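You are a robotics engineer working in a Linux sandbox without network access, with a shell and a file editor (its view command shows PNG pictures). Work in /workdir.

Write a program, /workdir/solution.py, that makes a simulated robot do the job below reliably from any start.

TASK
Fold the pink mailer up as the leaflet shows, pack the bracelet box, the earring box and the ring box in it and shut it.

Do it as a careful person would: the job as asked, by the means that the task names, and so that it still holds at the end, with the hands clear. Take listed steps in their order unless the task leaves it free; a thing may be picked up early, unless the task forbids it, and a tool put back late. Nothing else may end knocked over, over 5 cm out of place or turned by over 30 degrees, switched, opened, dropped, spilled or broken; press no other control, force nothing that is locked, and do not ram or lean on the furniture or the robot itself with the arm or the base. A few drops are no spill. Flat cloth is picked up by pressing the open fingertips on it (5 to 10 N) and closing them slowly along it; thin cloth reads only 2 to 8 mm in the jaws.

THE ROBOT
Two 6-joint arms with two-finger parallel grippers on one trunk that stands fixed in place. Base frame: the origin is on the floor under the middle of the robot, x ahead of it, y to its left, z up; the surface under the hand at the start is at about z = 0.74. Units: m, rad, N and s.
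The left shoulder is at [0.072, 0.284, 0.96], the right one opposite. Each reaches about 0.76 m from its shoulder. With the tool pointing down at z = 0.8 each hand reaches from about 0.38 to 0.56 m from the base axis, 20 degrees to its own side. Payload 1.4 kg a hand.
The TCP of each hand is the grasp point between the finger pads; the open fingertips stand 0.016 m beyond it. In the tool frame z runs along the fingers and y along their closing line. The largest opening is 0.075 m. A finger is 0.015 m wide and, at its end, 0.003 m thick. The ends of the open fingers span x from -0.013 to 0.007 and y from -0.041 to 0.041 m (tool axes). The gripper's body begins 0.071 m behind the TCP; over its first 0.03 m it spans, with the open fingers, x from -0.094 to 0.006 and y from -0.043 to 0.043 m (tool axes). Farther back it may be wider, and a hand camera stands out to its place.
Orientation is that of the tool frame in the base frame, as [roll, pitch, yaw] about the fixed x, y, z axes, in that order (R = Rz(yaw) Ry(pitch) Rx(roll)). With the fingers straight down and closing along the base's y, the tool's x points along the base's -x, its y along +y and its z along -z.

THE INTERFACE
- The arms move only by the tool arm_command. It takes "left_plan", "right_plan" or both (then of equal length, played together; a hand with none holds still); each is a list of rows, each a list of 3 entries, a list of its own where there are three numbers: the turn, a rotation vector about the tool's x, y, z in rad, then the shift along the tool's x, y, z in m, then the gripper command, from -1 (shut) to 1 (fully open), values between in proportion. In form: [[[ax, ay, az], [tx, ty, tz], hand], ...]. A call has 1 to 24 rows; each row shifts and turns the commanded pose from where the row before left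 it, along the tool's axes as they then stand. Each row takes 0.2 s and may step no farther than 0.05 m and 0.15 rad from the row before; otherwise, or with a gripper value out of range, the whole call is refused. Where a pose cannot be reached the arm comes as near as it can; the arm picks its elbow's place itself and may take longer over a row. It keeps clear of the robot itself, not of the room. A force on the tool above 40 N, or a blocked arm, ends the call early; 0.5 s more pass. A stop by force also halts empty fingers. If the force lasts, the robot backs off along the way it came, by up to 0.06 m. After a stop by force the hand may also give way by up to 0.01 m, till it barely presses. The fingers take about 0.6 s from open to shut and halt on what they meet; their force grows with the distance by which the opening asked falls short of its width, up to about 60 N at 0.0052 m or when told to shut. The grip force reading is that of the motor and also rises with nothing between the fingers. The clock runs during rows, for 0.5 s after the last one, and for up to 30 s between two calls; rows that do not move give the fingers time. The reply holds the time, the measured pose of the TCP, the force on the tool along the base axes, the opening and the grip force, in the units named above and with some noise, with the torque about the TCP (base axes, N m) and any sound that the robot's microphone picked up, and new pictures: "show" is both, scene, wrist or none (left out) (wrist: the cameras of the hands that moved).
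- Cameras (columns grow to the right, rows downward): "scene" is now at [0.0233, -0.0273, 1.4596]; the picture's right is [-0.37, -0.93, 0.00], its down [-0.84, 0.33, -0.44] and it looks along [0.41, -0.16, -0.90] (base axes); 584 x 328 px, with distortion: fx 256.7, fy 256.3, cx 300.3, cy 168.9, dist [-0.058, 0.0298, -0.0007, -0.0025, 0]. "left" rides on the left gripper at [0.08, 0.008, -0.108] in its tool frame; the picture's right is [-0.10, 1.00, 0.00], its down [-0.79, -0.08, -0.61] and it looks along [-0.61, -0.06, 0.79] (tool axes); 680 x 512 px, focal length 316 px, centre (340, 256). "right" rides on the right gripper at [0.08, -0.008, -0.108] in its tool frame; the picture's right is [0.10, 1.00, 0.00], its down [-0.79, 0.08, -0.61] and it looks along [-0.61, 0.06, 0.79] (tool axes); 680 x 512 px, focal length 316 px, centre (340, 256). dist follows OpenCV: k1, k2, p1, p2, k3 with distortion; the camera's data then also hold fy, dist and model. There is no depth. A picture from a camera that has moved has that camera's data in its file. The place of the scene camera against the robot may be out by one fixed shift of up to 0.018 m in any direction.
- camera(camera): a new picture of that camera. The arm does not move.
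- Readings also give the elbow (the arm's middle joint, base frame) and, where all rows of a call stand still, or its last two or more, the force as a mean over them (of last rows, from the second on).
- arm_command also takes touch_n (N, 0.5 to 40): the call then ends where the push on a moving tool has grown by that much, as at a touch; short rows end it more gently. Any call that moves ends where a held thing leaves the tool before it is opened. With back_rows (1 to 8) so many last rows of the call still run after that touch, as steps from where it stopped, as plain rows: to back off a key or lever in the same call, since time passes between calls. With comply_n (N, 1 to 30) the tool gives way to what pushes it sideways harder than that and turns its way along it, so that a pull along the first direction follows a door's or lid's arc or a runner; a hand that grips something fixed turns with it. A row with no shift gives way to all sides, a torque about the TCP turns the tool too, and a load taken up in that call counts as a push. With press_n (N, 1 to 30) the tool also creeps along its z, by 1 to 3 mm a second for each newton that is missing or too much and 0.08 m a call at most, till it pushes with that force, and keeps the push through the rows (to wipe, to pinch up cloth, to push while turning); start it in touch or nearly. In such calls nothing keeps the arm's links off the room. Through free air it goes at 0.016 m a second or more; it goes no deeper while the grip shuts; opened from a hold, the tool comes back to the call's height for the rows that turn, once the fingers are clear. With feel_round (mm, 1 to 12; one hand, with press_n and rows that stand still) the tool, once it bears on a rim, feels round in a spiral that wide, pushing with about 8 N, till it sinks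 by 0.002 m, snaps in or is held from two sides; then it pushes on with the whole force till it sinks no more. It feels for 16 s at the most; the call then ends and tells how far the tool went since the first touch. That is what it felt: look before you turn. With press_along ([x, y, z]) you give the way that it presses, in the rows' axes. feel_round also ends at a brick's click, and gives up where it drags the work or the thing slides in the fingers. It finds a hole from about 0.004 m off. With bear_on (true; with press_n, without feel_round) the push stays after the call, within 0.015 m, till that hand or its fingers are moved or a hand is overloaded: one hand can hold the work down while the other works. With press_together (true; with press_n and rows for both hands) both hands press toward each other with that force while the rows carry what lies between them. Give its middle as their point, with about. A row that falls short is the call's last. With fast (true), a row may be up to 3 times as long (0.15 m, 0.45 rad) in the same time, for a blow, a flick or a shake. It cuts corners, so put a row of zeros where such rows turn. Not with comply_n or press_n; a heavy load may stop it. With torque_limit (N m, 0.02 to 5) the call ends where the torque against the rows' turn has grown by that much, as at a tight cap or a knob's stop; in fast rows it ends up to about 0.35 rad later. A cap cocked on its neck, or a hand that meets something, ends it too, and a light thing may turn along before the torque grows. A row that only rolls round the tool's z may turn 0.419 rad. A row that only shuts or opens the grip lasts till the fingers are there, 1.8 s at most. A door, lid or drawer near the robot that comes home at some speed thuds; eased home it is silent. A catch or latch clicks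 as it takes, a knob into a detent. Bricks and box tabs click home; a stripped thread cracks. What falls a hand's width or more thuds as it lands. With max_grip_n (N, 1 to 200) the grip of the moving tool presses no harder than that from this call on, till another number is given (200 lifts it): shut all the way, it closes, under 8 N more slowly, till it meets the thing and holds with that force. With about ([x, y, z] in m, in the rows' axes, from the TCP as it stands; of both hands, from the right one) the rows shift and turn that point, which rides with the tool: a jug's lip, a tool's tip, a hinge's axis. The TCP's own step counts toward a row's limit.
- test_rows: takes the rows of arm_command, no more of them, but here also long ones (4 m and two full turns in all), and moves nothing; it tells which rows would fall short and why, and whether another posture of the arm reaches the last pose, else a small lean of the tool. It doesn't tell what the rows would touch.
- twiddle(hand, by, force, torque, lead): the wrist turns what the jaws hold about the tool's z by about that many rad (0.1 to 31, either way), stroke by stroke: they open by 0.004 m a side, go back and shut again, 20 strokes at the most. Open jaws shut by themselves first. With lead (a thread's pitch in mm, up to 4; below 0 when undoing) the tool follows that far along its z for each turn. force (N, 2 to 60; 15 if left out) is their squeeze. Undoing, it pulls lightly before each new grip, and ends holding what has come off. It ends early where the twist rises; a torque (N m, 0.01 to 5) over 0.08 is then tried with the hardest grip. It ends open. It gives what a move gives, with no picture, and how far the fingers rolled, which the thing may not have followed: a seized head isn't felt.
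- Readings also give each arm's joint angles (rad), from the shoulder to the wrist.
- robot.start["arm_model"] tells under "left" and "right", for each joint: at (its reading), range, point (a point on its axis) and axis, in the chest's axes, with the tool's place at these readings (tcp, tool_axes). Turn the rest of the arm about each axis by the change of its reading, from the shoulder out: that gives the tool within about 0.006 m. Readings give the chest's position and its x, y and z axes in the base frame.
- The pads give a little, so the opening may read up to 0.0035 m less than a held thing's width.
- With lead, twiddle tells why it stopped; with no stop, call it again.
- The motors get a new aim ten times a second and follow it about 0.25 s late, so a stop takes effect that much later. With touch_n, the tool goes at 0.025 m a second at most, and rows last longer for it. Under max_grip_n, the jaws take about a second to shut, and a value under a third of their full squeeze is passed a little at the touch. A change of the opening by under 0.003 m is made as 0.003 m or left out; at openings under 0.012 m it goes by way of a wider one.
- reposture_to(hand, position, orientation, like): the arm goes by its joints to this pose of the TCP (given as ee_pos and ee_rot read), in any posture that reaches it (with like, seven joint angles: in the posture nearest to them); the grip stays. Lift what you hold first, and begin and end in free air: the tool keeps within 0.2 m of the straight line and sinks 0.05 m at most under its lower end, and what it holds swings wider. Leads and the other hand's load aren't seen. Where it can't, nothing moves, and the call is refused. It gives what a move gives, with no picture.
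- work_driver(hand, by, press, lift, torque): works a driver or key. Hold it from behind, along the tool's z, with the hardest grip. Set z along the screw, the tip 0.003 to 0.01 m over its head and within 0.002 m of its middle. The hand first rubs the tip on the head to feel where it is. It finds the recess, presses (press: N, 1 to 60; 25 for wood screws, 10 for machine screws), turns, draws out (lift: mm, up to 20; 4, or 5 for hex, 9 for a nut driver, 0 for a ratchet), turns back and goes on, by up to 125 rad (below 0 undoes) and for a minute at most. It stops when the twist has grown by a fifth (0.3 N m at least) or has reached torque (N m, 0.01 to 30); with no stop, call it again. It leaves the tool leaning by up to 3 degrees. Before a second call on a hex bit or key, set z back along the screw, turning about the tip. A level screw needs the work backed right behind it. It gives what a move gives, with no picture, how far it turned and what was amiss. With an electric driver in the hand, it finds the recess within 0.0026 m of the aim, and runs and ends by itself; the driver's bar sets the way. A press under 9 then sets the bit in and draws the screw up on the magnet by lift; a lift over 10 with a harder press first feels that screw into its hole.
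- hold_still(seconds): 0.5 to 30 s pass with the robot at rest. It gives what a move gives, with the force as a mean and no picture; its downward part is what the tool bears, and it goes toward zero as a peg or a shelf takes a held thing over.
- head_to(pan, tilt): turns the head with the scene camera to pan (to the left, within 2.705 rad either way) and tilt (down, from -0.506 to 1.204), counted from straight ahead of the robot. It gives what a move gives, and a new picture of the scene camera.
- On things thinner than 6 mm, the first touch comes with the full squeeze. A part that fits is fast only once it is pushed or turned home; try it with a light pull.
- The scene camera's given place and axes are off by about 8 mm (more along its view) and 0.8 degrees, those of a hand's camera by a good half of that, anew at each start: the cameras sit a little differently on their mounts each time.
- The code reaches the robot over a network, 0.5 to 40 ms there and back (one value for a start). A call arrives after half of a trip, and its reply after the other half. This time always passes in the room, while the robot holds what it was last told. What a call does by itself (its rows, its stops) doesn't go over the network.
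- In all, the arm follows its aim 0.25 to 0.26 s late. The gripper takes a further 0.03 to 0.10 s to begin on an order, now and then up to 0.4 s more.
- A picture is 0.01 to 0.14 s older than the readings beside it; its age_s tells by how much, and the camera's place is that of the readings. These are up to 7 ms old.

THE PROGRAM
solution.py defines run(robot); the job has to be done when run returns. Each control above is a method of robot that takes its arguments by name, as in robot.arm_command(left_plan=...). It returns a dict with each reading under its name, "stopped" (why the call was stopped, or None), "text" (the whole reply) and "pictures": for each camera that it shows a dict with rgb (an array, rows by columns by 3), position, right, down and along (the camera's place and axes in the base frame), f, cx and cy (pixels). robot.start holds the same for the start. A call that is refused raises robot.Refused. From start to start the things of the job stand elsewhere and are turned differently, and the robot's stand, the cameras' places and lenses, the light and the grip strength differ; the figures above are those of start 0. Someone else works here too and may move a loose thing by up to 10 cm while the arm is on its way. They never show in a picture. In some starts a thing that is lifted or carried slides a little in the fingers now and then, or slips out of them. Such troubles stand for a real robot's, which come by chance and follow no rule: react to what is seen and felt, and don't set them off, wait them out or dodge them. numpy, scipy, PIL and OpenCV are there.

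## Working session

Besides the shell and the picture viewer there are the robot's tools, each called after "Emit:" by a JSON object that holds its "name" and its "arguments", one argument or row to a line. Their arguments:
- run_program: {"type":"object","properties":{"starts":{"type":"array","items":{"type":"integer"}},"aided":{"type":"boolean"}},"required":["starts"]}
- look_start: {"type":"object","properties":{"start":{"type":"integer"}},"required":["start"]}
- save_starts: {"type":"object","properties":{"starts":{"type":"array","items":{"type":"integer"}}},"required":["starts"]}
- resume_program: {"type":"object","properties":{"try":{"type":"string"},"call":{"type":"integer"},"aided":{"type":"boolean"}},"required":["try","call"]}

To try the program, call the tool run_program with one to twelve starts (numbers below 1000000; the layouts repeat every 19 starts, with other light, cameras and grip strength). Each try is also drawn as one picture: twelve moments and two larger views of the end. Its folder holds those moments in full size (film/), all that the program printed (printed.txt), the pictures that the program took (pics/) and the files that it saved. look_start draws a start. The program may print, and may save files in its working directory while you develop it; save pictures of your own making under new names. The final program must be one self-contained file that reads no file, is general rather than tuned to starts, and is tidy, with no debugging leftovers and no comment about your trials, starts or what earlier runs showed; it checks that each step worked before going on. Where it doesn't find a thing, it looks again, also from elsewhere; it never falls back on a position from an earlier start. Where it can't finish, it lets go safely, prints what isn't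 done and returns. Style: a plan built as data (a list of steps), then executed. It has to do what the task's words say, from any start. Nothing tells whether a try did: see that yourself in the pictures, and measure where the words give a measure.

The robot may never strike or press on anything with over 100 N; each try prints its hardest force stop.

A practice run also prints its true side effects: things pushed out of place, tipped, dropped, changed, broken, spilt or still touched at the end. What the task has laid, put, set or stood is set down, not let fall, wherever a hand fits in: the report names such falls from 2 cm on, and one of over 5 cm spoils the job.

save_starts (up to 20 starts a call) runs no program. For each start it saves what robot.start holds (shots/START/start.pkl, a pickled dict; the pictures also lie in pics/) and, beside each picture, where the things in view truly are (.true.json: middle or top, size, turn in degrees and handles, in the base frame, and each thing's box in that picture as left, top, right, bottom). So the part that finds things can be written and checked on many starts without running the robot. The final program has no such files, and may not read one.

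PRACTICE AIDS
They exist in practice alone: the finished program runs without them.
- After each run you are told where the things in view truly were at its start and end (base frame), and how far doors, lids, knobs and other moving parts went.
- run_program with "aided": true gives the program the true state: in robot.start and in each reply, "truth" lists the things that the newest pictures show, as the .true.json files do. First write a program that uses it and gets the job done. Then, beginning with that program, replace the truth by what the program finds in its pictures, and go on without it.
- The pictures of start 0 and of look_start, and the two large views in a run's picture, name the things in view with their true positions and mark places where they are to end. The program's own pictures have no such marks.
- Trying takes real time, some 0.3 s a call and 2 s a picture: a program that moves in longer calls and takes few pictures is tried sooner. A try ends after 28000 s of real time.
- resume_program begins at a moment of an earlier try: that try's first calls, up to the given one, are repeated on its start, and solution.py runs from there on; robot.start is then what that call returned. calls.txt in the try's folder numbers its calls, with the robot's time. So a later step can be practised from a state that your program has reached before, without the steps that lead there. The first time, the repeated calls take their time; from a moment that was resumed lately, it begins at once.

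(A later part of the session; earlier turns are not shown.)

```bash
cd /workdir; ls; wc -l src/* dev/*.py; cat dev/build.py
```

```text
__pycache__
dev
pics
runs
shots
solution.py
src
start0
   112 src/a_geometry.py
   320 src/b_vision.py
   397 src/c_rig.py
   489 src/d_folds.py
   323 src/e_plan.py
    17 dev/ana.py
    14 dev/arm1.py
    29 dev/arm2.py
    10 dev/arm3.py
    28 dev/arm4.py
    22 dev/ba.py
    59 dev/ba2.py
    12 dev/build.py
    24 dev/col.py
    10 dev/col2.py
   291 dev/core.py
    17 dev/crop.py
   224 dev/devlib.py
    39 dev/dry.py
    16 dev/e1.py
    12 dev/e10.py
    18 dev/e11.py
    20 dev/e12.py
     7 dev/e13.py
    19 dev/e14.py
     9 dev/e15.py
    13 dev/e16.py
    25 dev/e17.py
    13 dev/e18.py
     9 dev/e19.py
    15 dev/e2.py
     8 dev/e20.py
     9 dev/e21.py
     7 dev/e22.py
     8 dev/e23.py
     5 dev/e24.py
     3 dev/e25.py
     7 dev/e26.py
    13 dev/e27.py
     8 dev/e28.py
    14 dev/e29.py
    13 dev/e3.py
    11 dev/e30.py
    23 dev/e31.py
    14 dev/e32.py
     6 dev/e33.py
     6 dev/e34.py
     6 dev/e35.py
     9 dev/e36.py
     8 dev/e37.py
    10 dev/e38.py
     6 dev/e39.py
    13 dev/e4.py
    14 dev/e5.py
     8 dev/e6.py
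    17 dev/e7.py
    20 dev/e8.py
    13 dev/e9.py
   211 dev/folds.py
   145 dev/folds_old1.py
   143 dev/folds_old2.py
   187 dev/folds_old3.py
   189 dev/folds_old4.py
   191 dev/folds_old5.py
   201 dev/folds_old6.py
    11 dev/g1.py
    15 dev/g2.py
    11 dev/g3.py
    13 dev/g4.py
    60 dev/geo.py
    24 dev/geo1.py
    41 dev/h_dry.py
    62 dev/h_local.py
    21 dev/handpic.py
    24 dev/keep.py
    48 dev/kin.py
     3 dev/l1.py
     3 dev/l10.py
     6 dev/l11.py
     6 dev/l12.py
    23 dev/l2.py
     4 dev/l3.py
     4 dev/l4.py
     5 dev/l5.py
     4 dev/l6.py
     4 dev/l7.py
     5 dev/l8.py
     7 dev/l9.py
    23 dev/lay.py
    10 dev/lay2.py
    62 dev/lib0.py
    16 dev/loc.py
    13 dev/mk.py
    16 dev/mont.py
    39 dev/panels.py
     5 dev/r1.py
    11 dev/reach.py
    19 dev/rect.py
   156 dev/sim.py
    21 dev/stiff.py
    12 dev/t1.py
    15 dev/t2.py
    13 dev/t3.py
    21 dev/tip1.py
    14 dev/tops.py
     9 dev/tr.py
    18 dev/truth.py
    20 dev/v1.py
    18 dev/v2.py
    21 dev/v3.py
    17 dev/v4.py
    42 dev/v5.py
    89 dev/vis0.py
  5263 total
#!/usr/bin/env python3
# build.py [final | aided [run index] ] : write solution.py
import sys,glob,pickle,base64,py_compile,re
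def source(): return ''.join(open(f).read() for f in sorted(glob.glob('/workdir/src/?_*.py')))
if __name__=='__main__':
    s=source()
    if sys.argv[1]!='final':
        state=None
        if len(sys.argv)>2:
            d=sorted(glob.glob('/workdir/runs/'+sys.argv[2]+'*'))[-1];S=pickle.load(open(d+'/states.pkl','rb'));state=next(x for x in S if x['call']==int(sys.argv[3]));print(d.split('/')[-1],state['call'],state['index'])
        s+='\nSTATE=%r\n'%(state and base64.b64encode(pickle.dumps(state)))+open('/workdir/dev/truth.py').read()+open('/workdir/dev/h_real.py').read()
    open('/workdir/solution.py','w').write(s);py_compile.compile('/workdir/solution.py',doraise=True)
```

```bash
cd /workdir; cat src/a_geometry.py; cat src/c_rig.py
```

```text
"""Fold the pink mailer, pack the three jewellery boxes in it and shut it.

Lengths are in mm, angles in degrees and forces in N. In the mailer's frame x points
from the front wall to the lid, y to the left and z up from the table.
"""
import re
from collections import namedtuple
from contextlib import contextmanager
from functools import partial
from itertools import product, zip_longest

import cv2
import numpy as np
from scipy.optimize import least_squares
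from scipy.spatial.transform import Rotation

TABLE = 740.0
CARD = 3.0
UP = np.array([0.0, 0.0, 1.0])
DOWN = np.diag([-1.0, 1.0, -1.0])
SIDES = {'left': 1, 'right': -1}


class Trouble(Exception):
    """A step could not be finished."""


# ---------------------------------------------------------------- geometry

def vec(*values):
    return np.array(values, float)


def unit(v):
    return v / (np.linalg.norm(v, axis=-1, keepdims=True) + 1e-12)


def sin(degrees):
    return np.sin(np.radians(degrees))


def cos(degrees):
    return np.cos(np.radians(degrees))


def tan(degrees):
    return np.tan(np.radians(degrees))


def ramp(x, table):
    """The value at x of the broken line through a table {x: value}."""
    return float(np.interp(x, list(table), list(table.values())))


def series(first, last, step):
    """Evenly spaced values after first, up to last."""
    return np.linspace(first, last, max(1, round(abs(last - first) / step)) + 1)[1:]


def turn(axis, degrees):
    """Rotation matrix about a unit axis."""
    x, y, z = axis
    k = np.array([[0, -z, y], [z, 0, -x], [-y, x, 0]], float)
    return np.eye(3) + sin(degrees) * k + (1 - cos(degrees)) * k @ k


rx, ry, rz = (partial(turn, axis) for axis in np.eye(3))


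def exp_rot(v):
    """Rotation matrix of a rotation vector."""
    return turn(unit(v), np.linalg.norm(v))


def log_rot(rot):
    """Rotation vector of a rotation matrix."""
    return np.degrees(Rotation.from_matrix(rot).as_rotvec())


class Pose:
    """A rigid frame: its origin and its axes."""

    def __init__(self, at=(0, 0, 0), rot=np.eye(3)):
        self.at, self.rot = np.array(at, float), rot

    def __matmul__(self, other):
        if isinstance(other, Pose):
            return Pose(self.at + self.rot @ other.at, self.rot @ other.rot)
        return np.asarray(other, float) @ self.rot.T + self.at

    @property
    def yaw(self):
        return np.degrees(np.arctan2(self.rot[1, 0], self.rot[0, 0]))

    def inverse(self):
        return Pose(-self.rot.T @ self.at, self.rot.T)

    def nudged(self, change):
        return Pose(self.at + change[:3], exp_rot(change[3:]) @ self.rot)

    def change_to(self, other):
        return np.r_[other.at - self.at, log_rot(other.rot @ self.rot.T)]

    def near(self, other, distance, angle):
        change = self.change_to(other)
        return np.linalg.norm(change[:3]) <= distance and np.linalg.norm(change[3:]) <= angle


def on_table(x, y, yaw):
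    return Pose((x, y, TABLE), rz(yaw))


# ---------------------------------------------------------------- the arms

TIP = vec(0, 0, 16)
PALM = vec(6, 0, -62)
WIDE = 75.0
WAIT = None
BASE = on_table(0, 0, 0)

# A point of the tool (tip) is to be at a place, with these tool axes, this opening and this push.
# None for the place, the axes or the opening keeps what is.
Spot = namedtuple('Spot', 'at rot tip opening push', defaults=(None, None, TIP, 0.0, (0, 0, 0)))
Sight = namedtuple('Sight', 'view read joints width covariance tips')


def finger(side, opening):
    """The end of one finger in the tool frame."""
    return vec(0, side * opening / 2, 16)


def fingertips(width):
    """The corners of the two fingertips that the hand's camera sees, in the tool frame."""
    return np.array([(6.1, side * (width / 2 + 1.65), 15.5) for side in (1, -1)])


def attitude(rot):
    """Tool axes as a lean (about x and y) from pointing down, and a heading."""
    axis = np.cross(-UP, rot[:, 2])
    lean = unit(axis) * np.degrees(np.arctan2(np.linalg.norm(axis), -rot[2, 2]))
    x, y, _ = exp_rot(-lean) @ rot[:, 0]
    return vec(*lean[:2], np.degrees(np.arctan2(-y, -x)))


def from_attitude(values):
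    return exp_rot(vec(*values[:2], 0)) @ rz(values[2]) @ DOWN


class Arm:
    """One arm: its kinematics, the errors of its readings, and what it was last told."""

    JOINTS = [0, 1, 3, 4, 5, 6]
    MASSES = vec(0, 1.2, 1.0, 0.45, 0.4, 0.7)
    SAG = vec(0, 0.04, 0.11, 0.53, 0.25, -0.6)
    STIFFNESS = vec(100, 250, 100, 20, 17, 10)
    SPREAD = vec(0.8, 0.7, 0.4, 4, 4, 4, 25, 25, 10, 4, 4, 5, 0.4, 0.4, 0.3)

    def __init__(self, side, start):
        model = start['arm_model'][side]
        chest = Pose(1000 * np.array(start['chest position']), np.array(start['chest axes'], float).T)
        self.side, self.sign = side, SIDES[side]
        self.zero = np.degrees(model['at'])[self.JOINTS]
        self.limits = np.degrees(model['range'])[self.JOINTS]
        self.points = chest @ (1000 * np.array(model['point'])[self.JOINTS])
        self.axes = unit(np.array(model['axis'])[self.JOINTS] @ chest.rot.T)
        tool_axes = Rotation.from_matrix(np.array(model['tool_axes']).T).as_matrix()
        self.tool = chest @ Pose(1000 * np.array(model['tcp']), tool_axes)
        self.errors = np.zeros(15)  # of six joints, the base's place, and the camera's mount
        self.take(start)
        self.told, self.opening, self.aim, self.adrift = self.read, WIDE, None, False
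        self.mount = self.read.inverse() @ given_pose(start['pictures'][side])

    def take(self, reply):
        rot = Rotation.from_euler('xyz', reply[self.side + '_ee_rot']).as_matrix()
        self.read = Pose(1000 * np.array(reply[self.side + '_ee_pos']), rot)
        self.joints = np.degrees(reply[self.side + '_joint angles'])[self.JOINTS]
        self.width = 1000 * reply[self.side + '_width']
        self.force = np.array(reply[self.side + '_wrist_force'])

    def hand(self, camera, toward, tilt):
        """Tool axes with the camera to one quarter, leaning toward another (90: outward, 180: to the robot)."""
        return turn(rz(self.sign * toward)[:, 1], tilt) @ rz(self.sign * camera - 180) @ DOWN

    def chain(self, joints):
        """The tool's pose by the book, with each joint's point and axis."""
        frame, points, axes = Pose(), [], []
        for point, axis, angle in zip(self.points, self.axes, joints - self.zero):
            points.append(frame @ point)
            axes.append(frame.rot @ axis)
            rot = turn(axis, angle)
            frame = frame @ Pose(point - rot @ point, rot)
        return frame @ self.tool, np.array(points), np.array(axes)

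    def corrected(self, read, joints, errors=None):
        """Where the tool truly is when it reads so."""
        errors = self.errors if errors is None else errors
        book, points, axes = self.chain(joints)
        centres = np.r_[(points[:4] + points[1:5]) / 2, [points[5], book @ (-40, 0, -100)]]
        weights = np.cumsum(self.MASSES[::-1])[::-1]
        moments = np.cumsum((self.MASSES[:, None] * centres)[::-1], 0)[::-1] - weights[:, None] * points
        torques = -9.81e-3 * (moments[:, 1] * axes[:, 0] - moments[:, 0] * axes[:, 1])
        bent = self.chain(joints + errors[:6] + self.SAG * torques)[0]
        return Pose(read.at + bent.at - book.at + errors[6:9], bent.rot @ book.rot.T @ read.rot)

    @property
    def pose(self):
        return self.corrected(self.read, self.joints)

    @property
    def camera(self):
        return self.pose @ self.mount.nudged(self.errors[9:])

    def solve(self, goal, joints):
        """Joint readings that truly put the tool at goal, and the distance left."""
        for _ in range(40):
            book, points, axes = self.chain(joints)
            gap = self.corrected(book, joints).change_to(goal) * (1, 1, 1, 3, 3, 3)
            if np.linalg.norm(gap) < 0.05:
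                break
            slope = np.r_[np.radians(np.cross(axes, book.at - points)).T, 3 * axes.T]
            step = slope.T @ np.linalg.solve(slope @ slope.T + 0.01 * np.eye(6), gap)
            joints = np.clip(joints + step * min(1, 20 / np.abs(step).max()), *self.limits.T)
        return joints, np.linalg.norm(gap)

    def comfort(self, spot, frame):
        """How far the joints stay from their ends and the hand from the robot's body at a spot."""
        rot = frame.rot @ spot.rot
        goal = Pose(frame @ spot.at - rot @ spot.tip, rot)
        joints, gap = self.solve(goal, self.joints)
        corners = goal @ [(109, 0, -118), (6, 47, -62), (6, -47, -62), (-94, 47, -62), (-94, -47, -62)]
        room = np.maximum(corners[:, 0] - (156, 184, 184, 184, 184), corners[:, 2] - (866, 890, 890, 890, 890))
        return min(*(joints - self.limits[:, 0]), *(self.limits[:, 1] - joints), *room) - gap

    def levers(self, joints, point):
        """How a point on the tool moves with each joint, in m per rad."""
        _, points, axes = self.chain(joints)
        return np.cross(axes, (point - points) / 1000)

    def calibrate(self, sights):
        """Fit the errors of the readings to where the camera was seen to be, and where it saw the fingertips."""
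        def misfit(errors):
            gaps, mount = [errors / self.SPREAD], self.mount.nudged(errors[9:])
            for sight in sights:
                gap = sight.view.pose.change_to(self.corrected(sight.read, sight.joints, errors) @ mount)
                noise = np.linalg.cholesky(sight.covariance + np.diag(np.repeat((0.8, 0.03), 3)))
                gaps.append(np.linalg.solve(noise, gap))
                gaps.append(1.5 * (sight.view.project(fingertips(sight.width), mount) - sight.tips).ravel())
            return np.concatenate(gaps)

        self.errors = least_squares(misfit, self.errors, loss='soft_l1', f_scale=2.0, x_scale=self.SPREAD,
                                    max_nfev=20).x
        self.aim = None


# ---------------------------------------------------------------- the robot and what it knows

BOXES = {'bracelet box': (90, 45, 18), 'earring box': (55, 40, 18), 'ring box': (40, 40, 20)}
VANTAGES = ((250, 380, 220), (300, 130, 210), (360, 300, 200))
SURELY_THERE = {'mailer': 0.45, 'bracelet box': 0.25, 'earring box': 0.2, 'ring box': 0.2}


def finished_side(side):
    return {f'{side} {name}': angle for name, angle in
            {'front ear': 90, 'back ear': 90, 'outer wall': 89, 'wall top': 84, 'inner wall': 95.5}.items()}


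class Rig:
    """Moves the hands, takes pictures, and keeps track of the mailer and the boxes."""

    def __init__(self, robot):
        self.robot = robot
        self.left, self.right = self.arms = [Arm(side, robot.start) for side in SIDES]
        self.mailer = Thing('mailer', mailer_panels(), CARD / 2, CARD)
        self.boxes = {name: Thing(name, box_panels(*size), size[2], 0, -90.0) for name, size in BOXES.items()}
        self.scene_mount = Pose()
        self.bare_table = None
        self.table_front = None
        self.loose = set()  # the creases that may have changed
        self.packed = set()
        self.attempt = 0
        self.clicks = 0

    def arm(self, side):
        return self.left if side == 'left' else self.right

    def other(self, arm):
        return self.right if arm is self.left else self.left

    def latched(self, side):
        """A side wall that isn't latched springs well back."""
        return self.mailer.angles[f'{side} outer wall'] > 80

    def loose_boxes(self):
        return [box for name, box in self.boxes.items() if name not in self.packed]

    def call(self, name, **arguments):
        try:
            reply = getattr(self.robot, name)(**arguments)
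        except self.robot.Refused as reason:
            raise Trouble(f'a move was refused: {reason}')
        for arm in self.arms:
            arm.take(reply)
        self.clicks += reply['text'].count('click')
        return reply

    # ------------------------------------------------------------ moving

    def interpolate(self, ways, frame, step, twist):
        """Rows of (pose to command, opening) for each arm's way of spots, and where each arm then aims."""
        rows = {arm: [(arm.told, arm.opening)] for arm in ways}
        aims = {arm: arm.aim or (arm.corrected(arm.told, arm.joints), np.zeros(3)) for arm in ways}
        joints = {arm: arm.joints for arm in ways}
        for spots in zip_longest(*ways.values()):
            legs, count = {}, 1
            for arm, spot in zip(ways, spots):
                if spot is not WAIT:
                    pose, push = aims[arm]
                    first = np.r_[pose @ spot.tip, attitude(pose.rot), push]
                    last = np.r_[first[:3] if spot.at is None else frame @ spot.at,
                                 first[3:6] if spot.rot is None else attitude(frame.rot @ spot.rot),
                                 frame.rot @ spot.push]
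                    far, angle, force = np.linalg.norm((last - first).reshape(3, 3), axis=1)
                    far += np.radians(angle) * np.linalg.norm(spot.tip)
                    count = max(count, int(np.ceil(max(far / step, angle / twist, force / 6) - 1e-3)))
                    legs[arm] = spot, np.linspace(first, last, 2)
            for arm in ways:
                if arm not in legs:
                    rows[arm] += rows[arm][-1:] * count
                    continue
                spot, ends = legs[arm]
                opening = rows[arm][-1][1] if spot.opening is None else spot.opening
                for point, lean, push in np.linspace(*ends, count + 1)[1:].reshape(-1, 3, 3):
                    rot = from_attitude(lean)
                    aims[arm] = Pose(point - rot @ spot.tip, rot), push
                    joints[arm], gap = arm.solve(aims[arm][0], joints[arm])
                    if gap > 25:
                        raise Trouble(f'the {arm.side} hand cannot reach')
                    give = np.degrees(arm.levers(joints[arm], point) @ push / arm.STIFFNESS)
                    rows[arm].append((arm.chain(joints[arm] + give)[0], opening))
        return within_limits(rows), aims

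    def move(self, ways, frame=None, step=30, twist=7, show=None, carrying=False, **options):
        """Take the hands along their ways, which are given in the mailer's frame unless another is named."""
        rows, aims = self.interpolate(ways, frame or self.mailer.pose, step, twist)
        done, count = 0, len(rows[next(iter(ways))])
        for _ in range(50):
            arguments = dict(options, show=show) if show and done + 24 >= count else dict(options)
            for arm in ways:
                arguments[arm.side + '_plan'] = plan = []
                poses = [(arm.told, None)] + rows[arm][done:done + 24]
                for (before, _), (pose, opening) in zip(poses, poses[1:]):
                    change = before.inverse() @ pose
                    plan.append([np.radians(log_rot(change.rot)).tolist(), (change.at / 1000).tolist(),
                                 float(np.clip(2 * opening / WIDE - 1, -1, 1))])
            reply = self.call('arm_command', **arguments)
            for arm in ways:
                arm.told, arm.opening = rows[arm][min(done + 24, count) - 1]
            stop = reply['stopped'] or ('out of reach' in reply['text'] and 'a hand fell short of its way')
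            if stop:
                for arm in self.arms if reply['stopped'] else ways:
                    arm.told, arm.aim, arm.adrift = arm.read, None, True
                flap_left = re.search(r'in row (\d+).*held thing left', stop)
                if carrying or not flap_left:
                    raise Trouble(stop)
                done = min(count - 1, done + int(flap_left.group(1)) - 1)
                rows = {arm: rows[arm][done:] for arm in ways}
                rows = within_limits({arm: [(arm.told, arm.opening)] + rows[arm] for arm in ways})
                done, count = 0, len(rows[next(iter(ways))])
            elif done + 24 < count:
                done += 24
            else:
                for arm in ways:
                    arm.aim = aims[arm]
                return reply
        raise Trouble('a move kept stopping')

    def go(self, arm, *way, **options):
        return self.move({arm: way}, **options)

    def dwell(self):
        """Give a crease time to set."""
        self.call('hold_still', seconds=9)

    def resync(self, arm):
        """After a stop or a press the commanded pose isn't known exactly: set it anew."""
        arm.told, arm.aim, arm.adrift = arm.read, None, False
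        self.call('reposture_to', hand=arm.side, position=(arm.told.at / 1000).tolist(),
                  orientation=Rotation.from_matrix(arm.told.rot).as_euler('xyz').tolist(),
                  like=np.insert(np.radians(arm.joints), 2, 0).tolist())

    def bear(self, arm, force, rows):
        """Press down from touch, and keep pressing while the other hand works."""
        levers = arm.levers(arm.joints, arm.pose @ TIP)
        way = unit(unit(levers.T @ (levers @ -UP / arm.STIFFNESS)) - UP)
        arm.adrift = True
        self.go(arm, *[WAIT] * rows, press_n=float(-force * way[2]), press_along=(arm.told.rot.T @ way).tolist(),
                bear_on=True)

    def let_go(self):
        """Release whatever the hands hold and draw them back."""
        for arm in self.arms * 2:
            tip, back = arm.pose @ TIP, -arm.pose.rot[:, 2]
            opening = min(WIDE, arm.width + 14) if arm.width > 1.5 else 0
            try:
                if arm.adrift or tip[2] < TABLE + 110 or abs(back[2]) < 0.5:
                    self.go(arm, Spot(opening=opening), WAIT, Spot(tip + 70 * back + 8 * UP, opening=opening),
                            frame=Pose(), step=15, max_grip_n=200)
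                    self.resync(arm)
            except Trouble as trouble:
                print(f'While letting go: {trouble}')

    def stand_by(self, *arms, show=None):
        """Bring hands to their places beside the mailer, from where their cameras see it."""
        x, y, _ = self.mailer.pose.at
        frame = on_table(np.clip(x, 320, 420), np.clip(y, -60, 60), np.clip(self.mailer.pose.yaw, -12, 12))
        reply = self.move({arm: [Spot((-10, arm.sign * 200, 130), opening=None),
                                 Spot((-10, arm.sign * 215, 150), arm.hand(180, 90, 25)), WAIT] for arm in arms},
                          frame, step=40, show=show)
        for arm in arms:
            if arm.adrift:
                self.resync(arm)
        return reply

    # ------------------------------------------------------------ looking

    def views(self, reply):
        """The reply's pictures as views, the scene camera's first."""
        pictures, views = reply['pictures'], []
        if 'scene' in pictures:
            views.append(View(pictures['scene'], given_pose(pictures['scene']) @ self.scene_mount, (1.0, 0.1)))
        for arm in self.arms:
            if arm.side in pictures:
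                pose = arm.camera @ (arm.read @ arm.mount).inverse() @ given_pose(pictures[arm.side])
                views.append(View(pictures[arm.side], pose, (1.5, 0.3)))
        return views

    def look_from(self, x, y, z):
        ways = {arm: [Spot((x, arm.sign * y, z), DOWN, opening=WIDE), WAIT] for arm in self.arms}
        return self.views(self.move(ways, BASE, step=40, show='both'))

    def find(self, thing):
        """Search the whole table for a thing, from one place after another."""
        for vantage in VANTAGES * 2:
            for view in self.look_from(*vantage):
                if thing.search(view, SURELY_THERE[thing.name]):
                    return view
        raise Trouble(f'the {thing.name} is not to be seen')

    def approach(self, arm, spot):
        """Go to a spot over the mailer and look again from there: it may have been moved meanwhile."""
        views = self.views(self.go(arm, spot, WAIT, show='wrist'))
        shown, missing = self.mailer.agreement(views, slack=6)
        if missing > shown:
            raise Trouble('the mailer is not where it was')
        self.mailer.refine(views, (5, 3, 2), place_doubt=(2, 2, 0.5))

    def survey(self, expected=None):
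        """See where the mailer and the boxes are and how the creases stand; some were just worked on."""
        self.loose |= set(expected or ())
        for again in (False, True, True):
            if again:
                self.find(self.mailer)
            views = self.views(self.stand_by(*self.arms, show='both'))
            if self.track(views, expected or {}):
                for side in filter(self.latched, SIDES):
                    self.mailer.angles.update(finished_side(side))
                    self.loose -= set(finished_side(side))
                for box in self.loose_boxes():
                    if box.pose and box.search(views[0], SURELY_THERE[box.name], 130):
                        box.refine(views[:1], (8, 4, 3))
                return views
        raise Trouble('the mailer cannot be made out')

    def track(self, views, expected):
        """Fit the mailer to the views, taking it to be folded as expected, as before, or anyhow."""
        mailer, fits = self.mailer, []
        start, before, cameras = mailer.pose, mailer.angles, [view.pose for view in views]
        doubts = {name: 8 if name in expected else 3 for name in mailer.angles if name in self.loose}
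        for guess, unsure in ((expected, expected), ({}, expected), (expected, doubts)):
            mailer.pose, mailer.angles = start, {**before, **guess}
            for view, pose in zip(views, cameras):
                view.pose = pose
            mailer.search(views[0], 0, 160, np.arange(-30, 31, 5))
            mailer.refine(views, (14, 10, 7), doubts)
            for name in unsure:
                mailer.scan(views, name)
            mailer.refine(views, (7, 5, 3, 2), doubts)
            shown, missing = mailer.agreement(views)
            fits.append((shown - missing, shown / (shown + missing + 20), mailer.pose, mailer.angles))
            _, share, pose, angles = max(fits, key=lambda fit: fit[0])
            if share > 0.75 and (len(fits) > 1 or not expected):
                break
        mailer.pose, mailer.angles = pose, angles
        return share > 0.6


def within_limits(rows):
    """Each arm's rows after its first, with more put in wherever one would step too far."""
    result = {arm: [] for arm in rows}
    for index in range(1, len(next(iter(rows.values())))):
        changes = {arm: way[index - 1][0].change_to(way[index][0]) for arm, way in rows.items()}
        sizes = np.linalg.norm(np.reshape(list(changes.values()), (-1, 2, 3)), axis=2)
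        parts = max(1, int(np.ceil((sizes / (49, 8.5)).max())))
        for arm, way in rows.items():
            result[arm] += [(way[index - 1][0].nudged(changes[arm] * part / parts), way[index][1])
                            for part in range(1, parts + 1)]
    return result
```

```bash
cd /workdir; cat src/b_vision.py
```

```text
# ---------------------------------------------------------------- pictures

ANY = (-9, -8, 8, 9)
COLOURS = {  # soft ranges of lightness, warmth and pinkness, counted from the table's
    'table': ((-1.0, -0.7, 8, 9), (-0.22, -0.12, 0.35, 0.5), (-0.25, -0.15, 0.12, 0.22)),
    'mailer': (ANY, (-0.38, -0.22, 8, 9), (0.1, 0.36, 8, 9)),
    'bracelet box': ((-0.35, -0.15, 8, 9), (-0.42, -0.3, -0.14, -0.05), (-0.2, -0.1, 0.2, 0.3)),
    'earring box': (ANY, (-9, -8, -0.65, -0.3), (-9, -8, -0.4, -0.15)),
    'ring box': (ANY, (-9, -8, -0.3, -0.15), (0.2, 0.5, 8, 9))}
CELL = 2.5
MAP = np.moveaxis(np.mgrid[100:800:CELL, -640:640:CELL, TABLE:TABLE + 1], 0, -1)[:, :, 0]


def given_pose(picture):
    axes = np.c_[picture['right'], picture['down'], picture['along']]
    return Pose(1000 * np.array(picture['position']), Rotation.from_matrix(axes).as_matrix())


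def sample(image, pixels):
    """An image's values at a two-dimensional array of pixels; NaN outside it."""
    pixels = np.clip(pixels, -9, 9999).astype(np.float32)
    return cv2.remap(image, pixels[..., 0], pixels[..., 1], cv2.INTER_LINEAR, borderValue=np.nan)


class View:
    """A picture, the pose of its camera and how far that pose may be off (mm, degrees)."""

    def __init__(self, picture, pose, doubt):
        self.pose, self.doubt = pose, np.repeat(doubt, 3)
        self.focal = vec(picture['f'], picture.get('fy', picture['f']))
        self.centre = vec(picture['cx'], picture['cy']) - 0.5
        self.dist = np.array(picture.get('dist', np.zeros(5)), float)
        blurred = cv2.GaussianBlur(np.asarray(picture['rgb'], np.float32), (0, 0), 0.6)
        red, green, blue = cv2.split(np.log(blurred + 6))
        tones = (red + green + blue) / 3, red - blue, red + blue - 2 * green
        spots = self.project(MAP[64:200:3, 76:436:3])
        light, warm, pink = samples = np.array([sample(tone, spots) for tone in tones])
        wood = (light > 4.2) & (warm > 0.1) & (pink < 0.1)
        table = np.median(samples[:, wood], 1) if wood.sum() > 30 else (5.0, 0.35, -0.09)
        self.tones = [tone - np.float32(level) for tone, level in zip(tones, table)]
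        self.likeness = {}

    def like(self, name):
        """How much each pixel has the colour of a thing, from 0 to 1."""
        if name not in self.likeness:
            parts = [np.interp(tone, span, (0, 1, 1, 0)) for tone, span in zip(self.tones, COLOURS[name])]
            self.likeness[name] = np.prod(parts, 0).astype(np.float32)
        return self.likeness[name]

    def project(self, points, pose=None):
        pose = pose or self.pose
        seen = (points - pose.at) @ pose.rot
        x, y = np.moveaxis(seen[..., :2] / np.maximum(seen[..., 2:], 1.0), -1, 0)
        k1, k2, p1, p2, k3 = self.dist
        r = np.minimum(x * x + y * y, 3.0)
        s = 1 + k1 * r + k2 * r ** 2 + k3 * r ** 3
        return self.centre + self.focal * np.stack([x * s + 2 * p1 * x * y + p2 * (r + 2 * x * x),
                                                    y * s + 2 * p2 * x * y + p1 * (r + 2 * y * y)], -1)

    def from_above(self, image, height=0.0):
        """An image of this view laid out on the map, at a height above the table."""
        return np.nan_to_num(sample(image, self.project(MAP + height * UP)))

    def pixels(self, length, at):
        """How many pixels a length at some place spans."""
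        return max(2, round(length * self.focal[0] / np.linalg.norm(at - self.pose.at)))

    def fingertips(self, expected):
        """The pixels of the two fingertips, which are dark and point up the picture."""
        tips = []
        for u, v in expected.astype(int) - 30:
            patch = cv2.resize(np.exp(self.tones[0][v:v + 60, u:u + 60]), None, fx=4, fy=4,
                               interpolation=cv2.INTER_CUBIC)
            dark = patch < np.percentile(patch, (3, 65)).mean()
            _, labels, stats, _ = cv2.connectedComponentsWithStats(dark.astype(np.uint8))
            rows, columns = np.nonzero(labels == 1 + stats[1:, cv2.CC_STAT_AREA].argmax())
            tips.append((u + (columns[rows < rows.min() + 10].mean() + 0.5) / 4 - 0.5, v + rows.min() / 4 - 0.5))
        return np.array(tips)


# ---------------------------------------------------------------- things made of panels

Panel = namedtuple('Panel', 'parent crease way outline')
Edges = namedtuple('Edges', 'points pixels normals owners open spans')


def sheet(x0, x1, y0, y1):
    return [(x0, y0), (x1, y0), (x1, y1), (x0, y1)]


def mirrored(half):
    return half + [(x, -y) for x, y in half[::-1]]


def mailer_panels():
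    """Each panel's parent, a point of its crease, the way it points and its outline, all when flat."""
    ear = [(59.3, 89.8), (114.7, 89.8), (112.7, 117), (99, 141.5), (62, 141.5), (59.3, 138.5)]
    wing = [(120, 81.7), (219.7, 81.7), (201.6, 133.3), (165.8, 133.2), (153.6, 126.1), (140.4, 116.5),
            (129.3, 105.7), (122.2, 94.4)]
    tuck = [(227.4, 77), (261.3, 77), (270.6, 73.6), (277.1, 67.7), (281.1, 58.6)]
    inner = [(53.7, 161), (50.7, 218.8), (40, 218.8), (39, 221.5), (19, 221.5), (18, 218.8)]
    panels = {'base': Panel(None, (0, 0), (1, 0), sheet(-56.6, 56.6, -93.3, 93.3)),
              'front wall': Panel('base', (-56.6, 0), (-1, 0), sheet(-116.8, -56.6, -89.8, 89.8)),
              'back wall': Panel('base', (56.6, 0), (1, 0), sheet(56.6, 117.5, -89.8, 89.8)),
              'lid': Panel('back wall', (117.5, 0), (1, 0), sheet(117.5, 227.4, -81.7, 81.7)),
              'tuck flap': Panel('lid', (227.4, 0), (1, 0), mirrored(tuck))}
    for side, s in SIDES.items():
        for name, parent, (x0, y0), outline in (
                ('front ear', 'front wall', (-87, 89.8), [(-x, y) for x, y in ear]),
                ('back ear', 'back wall', (87, 89.8), ear),
                ('lid wing', 'lid', (170, 81.7), wing),
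                ('outer wall', 'base', (0, 93.3), sheet(-57.4, 57.4, 93.3, 154.3)),
                ('wall top', f'{side} outer wall', (0, 154.3), sheet(-53.7, 53.7, 154.3, 161)),
                ('inner wall', f'{side} wall top', (0, 161), inner + [(-x, y) for x, y in inner[::-1]])):
            panels[f'{side} {name}'] = Panel(parent, (x0, s * y0), (0, s), [(x, s * y) for x, y in outline])
    return panels


def box_panels(length, width, height):
    x, y = length / 2, width / 2
    return {'top': Panel(None, (0, 0), (1, 0), sheet(-x, x, -y, y)),
            'far': Panel('top', (x, 0), (1, 0), sheet(x, x + height, -y, y)),
            'near': Panel('top', (-x, 0), (-1, 0), sheet(-x - height, -x, -y, y)),
            'left': Panel('top', (0, y), (0, 1), sheet(-x, x, y, y + height)),
            'right': Panel('top', (0, -y), (0, -1), sheet(-x, x, -y - height, -y))}


class Thing:
    """Flat panels joined by creases: where they lie, how they are folded, and how to see both."""

    RASTER = 320

    def __init__(self, name, panels, level, thickness, angle=0.0):
        self.name, self.panels, self.level, self.thickness = name, panels, level, thickness
        self.names = list(panels)
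        self.pose, self.angles = None, dict.fromkeys(self.names[1:], angle)
        self.labels = np.full((2 * self.RASTER, 2 * self.RASTER), -1, np.int16)
        self.carries = np.eye(len(panels), dtype=bool)
        rim = []
        for index, panel in enumerate(panels.values()):
            outline = np.array(panel.outline, float)
            cv2.fillPoly(self.labels, [np.rint(outline + self.RASTER).astype(np.int32)], index)
            if panel.parent:
                self.carries[:, index] |= self.carries[:, self.names.index(panel.parent)]
            for a, b in zip(outline, np.roll(outline, -1, 0)):
                normal = unit(b - a)[::-1] * (1, -1)
                normal *= np.sign(normal @ (a - outline.mean(0)))
                count = round(np.linalg.norm(b - a) / 5)
                rim += [(*(a + (b - a) * (i + 0.5) / count), level, *normal, 0, index) for i in range(count)]
        rim = np.array(rim)
        self.rim, self.outward, self.owners = rim[:, :3], rim[:, 3:6], rim[:, 6].astype(int)

    def hinge(self, name):
        """A point of a panel's crease and the crease's axis, when flat."""
        (x, y), (dx, dy) = self.panels[name].crease, self.panels[name].way
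        return vec(x, y, self.level), vec(dy, -dx, 0)

    def unfold(self, angles, pose=Pose()):
        """Each panel's pose for these crease angles."""
        poses = {}
        for name, panel in self.panels.items():
            point, axis = self.hinge(name)
            rot = turn(axis, angles.get(name, 0.0))
            poses[name] = poses.get(panel.parent, pose) @ Pose(point - rot @ point, rot)
        return poses

    def outlines(self, pose):
        return [frame @ [(x, y, self.level) for x, y in self.panels[name].outline]
                for name, frame in self.unfold(self.angles, pose).items()]

    def search(self, view, least, radius=900, yaws=None):
        """Put the thing where its silhouette best covers its colour, if it fits better than least there."""
        own, small = view.like(self.name), self.name != 'mailer'
        ground = np.maximum(view.like('table'), small * view.like('mailer'))
        centre, eye, fits = self.pose.at if self.pose else vec(380, 0, TABLE), view.pose.at, []
        half = 36 if small else 150
        window = tuple(slice(max(0, int(middle - radius / CELL) - half), int(middle + radius / CELL) + half)
                       for middle in (centre - MAP[0, 0])[:2] / CELL)
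        image, places = view.from_above(own - ground * (1 - own), self.level)[window], MAP[window]
        allowed = (np.linalg.norm(places - centre, axis=2) <= radius) & (places[..., 0] < 640)
        for yaw in np.arange(-90, 90, 6) if yaws is None else self.pose.yaw + yaws:
            inside = np.zeros((2 * half + 1, 2 * half + 1), np.uint8)
            for corners in self.outlines(Pose(centre, rz(yaw))):
                shadow = eye + (corners - eye) * (eye[2] - TABLE - self.level) / (eye[2] - corners[:, 2:])
                cv2.fillPoly(inside, [np.rint((shadow - centre)[:, 1::-1] / CELL + half).astype(np.int32)], 1)
            ring = cv2.dilate(inside, np.ones((11, 11))) - inside
            within, around = (cv2.filter2D(image, -1, np.float32(mask / (mask.sum() + 1)),
                                           borderType=cv2.BORDER_CONSTANT) for mask in (inside, ring))
            fit = np.maximum(within, 0) * np.maximum(-around if small else 1 - around / 4, 0) * allowed
            fits.append((fit.max(), *places.reshape(-1, 3)[fit.argmax()][:2], yaw))
        fit, *place = max(fits)
        if fit > least:
            self.pose = on_table(*place)
        return fit > least

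    def edges(self, view, frames):
        """The points of the panels' rims that should show as edges in a view."""
        rots, origins = np.array([f.rot for f in frames]), np.array([f.at for f in frames])
        eyes = ((view.pose.at - origins)[:, None] @ rots)[:, 0]
        faces = self.level + np.sign(eyes[:, 2] - self.level) * self.thickness / 2

        def placed(points):
            return (rots[self.owners] @ points[..., None])[..., 0] + origins[self.owners]

        def first_hit(points):
            rays = (points - view.pose.at) @ rots
            depths = (faces - eyes[:, 2])[:, None] / (rays[..., 2] + 1e-9)
            hits = eyes[:, None, :2] + depths[..., None] * rays[..., :2]
            cells = np.clip(np.rint(hits) + self.RASTER, 0, 2 * self.RASTER - 1).astype(int)
            met = (self.labels[cells[..., 1], cells[..., 0]] == np.arange(len(frames))[:, None]) & (depths > 0)
            return np.where(met.any(0), np.where(met, depths, np.inf).argmin(0), -1)

        rim = np.c_[self.rim[:, :2], faces[self.owners]]
        points, inner = placed(rim), placed(rim - 2 * self.outward)
        behind, axes = first_hit(placed(rim + 6 * self.outward)), rots[:, :, 2]
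        shown = ((first_hit(inner) == self.owners)
                 & (np.abs((unit(points - view.pose.at) * axes[self.owners]).sum(1)) > 0.15)
                 & ((behind < 0) | (np.abs((axes[behind] * axes[self.owners]).sum(1)) < 0.8)))
        pixels = view.project(points)
        along = view.project(placed(rim + np.cross(self.outward, UP))) - pixels
        normals = unit(along[:, ::-1] * (1, -1))
        normals *= np.sign(((pixels - view.project(inner)) * normals).sum(1))[:, None]
        spans = np.minimum(1, np.linalg.norm(along, axis=1))
        return Edges(*(values[shown] for values in (points, pixels, normals, self.owners, behind < 0, spans)))

    def contrast(self, view, edges, reach):
        """How strong an edge shows at each offset within reach, and whether the place is in sight."""
        spots = edges.pixels[:, None] + np.arange(-reach - 6, reach + 7)[:, None] * edges.normals[:, None]
        own, table, light = (sample(image, spots) for image in (view.like(self.name), view.like('table'), view.tones[0]))

        def mean(values, first, last):
            return np.mean([values[:, 6 + j:7 + j + 2 * reach] for j in range(first, last + 1)], 0)

        inside = mean(own, -4, -2)
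        fall = (mean(own, -2, -1) - mean(own, 1, 2)) * np.clip(2 * (inside - mean(own, 4, 6)), 0, 1) / 0.6
        shade = np.abs(mean(light, -2, -1) - mean(light, 1, 2)) * inside / 0.2
        covered = (mean(light, 4, 6) < -0.9) & (mean(own, 4, 6) < 0.5)
        strength = np.where(edges.open[:, None], fall, shade) * ~covered
        return np.nan_to_num(strength), np.maximum(inside, mean(table, -4, -2))[:, reach] > 0.5

    def agreement(self, views, below=None, slack=2.5):
        """How many edge points, of all panels or of those that a crease carries, show and how many don't."""
        frames, shown, missing = list(self.unfold(self.angles, self.pose).values()), 0.0, 0.0
        for view in views:
            edges = self.edges(view, frames)
            if len(edges.points):
                strength, in_sight = self.contrast(view, edges, view.pixels(slack, self.pose.at))
                weights = edges.spans * in_sight * self.carries[self.names.index(below) if below else 0][edges.owners]
                match = np.clip(strength.max(1), 0, 1)
                shown, missing = shown + weights @ match, missing + weights @ (1 - match)
        return shown, missing

    def scan(self, views, name):
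        """Set one crease to the angle at which the edges of the panels that it carries show best."""
        guess, scores = self.angles[name], []
        angles = [guess, *range(-24, 125, 4)]
        for self.angles[name] in angles:
            scores.append(np.subtract(*self.agreement(views, name, slack=4)) - 0.03 * abs(self.angles[name] - guess))
        self.angles[name] = angles[np.argmax(scores)]

    def settle(self, views):
        """Shift and turn the thing a little to where its edges show best."""
        start, scores = self.pose, []
        shifts = list(product(range(-12, 13, 3), range(-12, 13, 3), [0], [0], [0], (-8, 0, 8)))
        for shift in shifts:
            self.pose = start.nudged(vec(*shift))
            scores.append(np.subtract(*self.agreement(views, slack=1.5)))
        self.pose = start.nudged(vec(*shifts[np.argmax(scores)]))

    def refine(self, views, reaches, doubts=None, place_doubt=(20, 20, 8)):
        """Fit the place, the creases in doubt and the views' poses to the edges; gives the covariance."""
        doubts = doubts or {}
        spreads = np.r_[place_doubt, list(doubts.values()), np.ravel([view.doubt for view in views])]
        first_view, total = 3 + len(doubts), np.zeros(len(spreads))
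        for reach in reaches:
            frames = self.unfold(self.angles, self.pose)
            rows = [np.zeros((0, len(spreads) + 3))]
            for number, view in enumerate(views):
                edges, span = self.edges(view, list(frames.values())), view.pixels(reach, self.pose.at) + 1
                points = edges.points
                if not len(points):
                    continue
                found, offsets = strongest(self.contrast(view, edges, span)[0])
                pull = np.stack([((view.project(points + step) - edges.pixels) * edges.normals).sum(1)
                                 for step in np.eye(3)], 1)
                slope = np.zeros((len(points), len(spreads)))
                slope[:, :3] = np.c_[pull[:, :2], np.radians(np.cross(points - self.pose.at, pull)[:, 2])]
                for column, name in enumerate(doubts, 3):
                    point, axis = self.hinge(name)
                    swing = np.cross(points - frames[name] @ point, pull) @ frames[name].rot @ axis
                    slope[:, column] = np.radians(swing) * self.carries[self.names.index(name)][edges.owners]
                column = first_view + 6 * number
                slope[:, column:column + 6] = -np.c_[pull, np.radians(np.cross(points - view.pose.at, pull))]
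                trust = np.where(edges.open, 1.0, 0.3) * edges.spans
                rows.append(np.c_[offsets, trust, np.full(len(points), max(0.7, span / 4)), slope][found])
            rows = np.concatenate(rows)
            (gaps, trust, noise), slope, step = rows[:, :3].T, rows[:, 3:], np.zeros(len(spreads))
            for loose in (4, 2, 1, 1, 1):
                weights = trust / ((loose * noise) ** 2 + (gaps - slope @ step) ** 2)
                covariance = np.linalg.inv(slope.T * weights @ slope + np.diag(spreads ** -2.0))
                step = covariance @ (slope.T @ (weights * gaps) - total / spreads ** 2)
            total += step
            self.pose = self.pose.nudged(vec(*step[:2], 0, 0, 0, step[2]))
            for name, change in zip(doubts, step[3:]):
                self.angles[name] += change
            for view, change in zip(views, step[first_view:].reshape(-1, 6)):
                view.pose = view.pose.nudged(change)
        return covariance


def strongest(strength):
    """For each row of edge strengths: whether it has a peak, and the peak's offset from the middle."""
    reach, rows = strength.shape[1] // 2, np.arange(len(strength))
    offsets = np.arange(-reach, reach + 1)
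    best = (strength / (1 + (offsets / reach) ** 2 / 2)).argmax(1)
    a, b, c = (strength[rows, np.clip(best, 1, 2 * reach - 1) + j] for j in (-1, 0, 1))
    fraction = np.clip(0.5 * (a - c) / np.minimum(a - 2 * b + c, -1e-6), -0.7, 0.7)
    return (b > 0.4) & (np.abs(offsets[best]) < reach), offsets[best] + fraction
```

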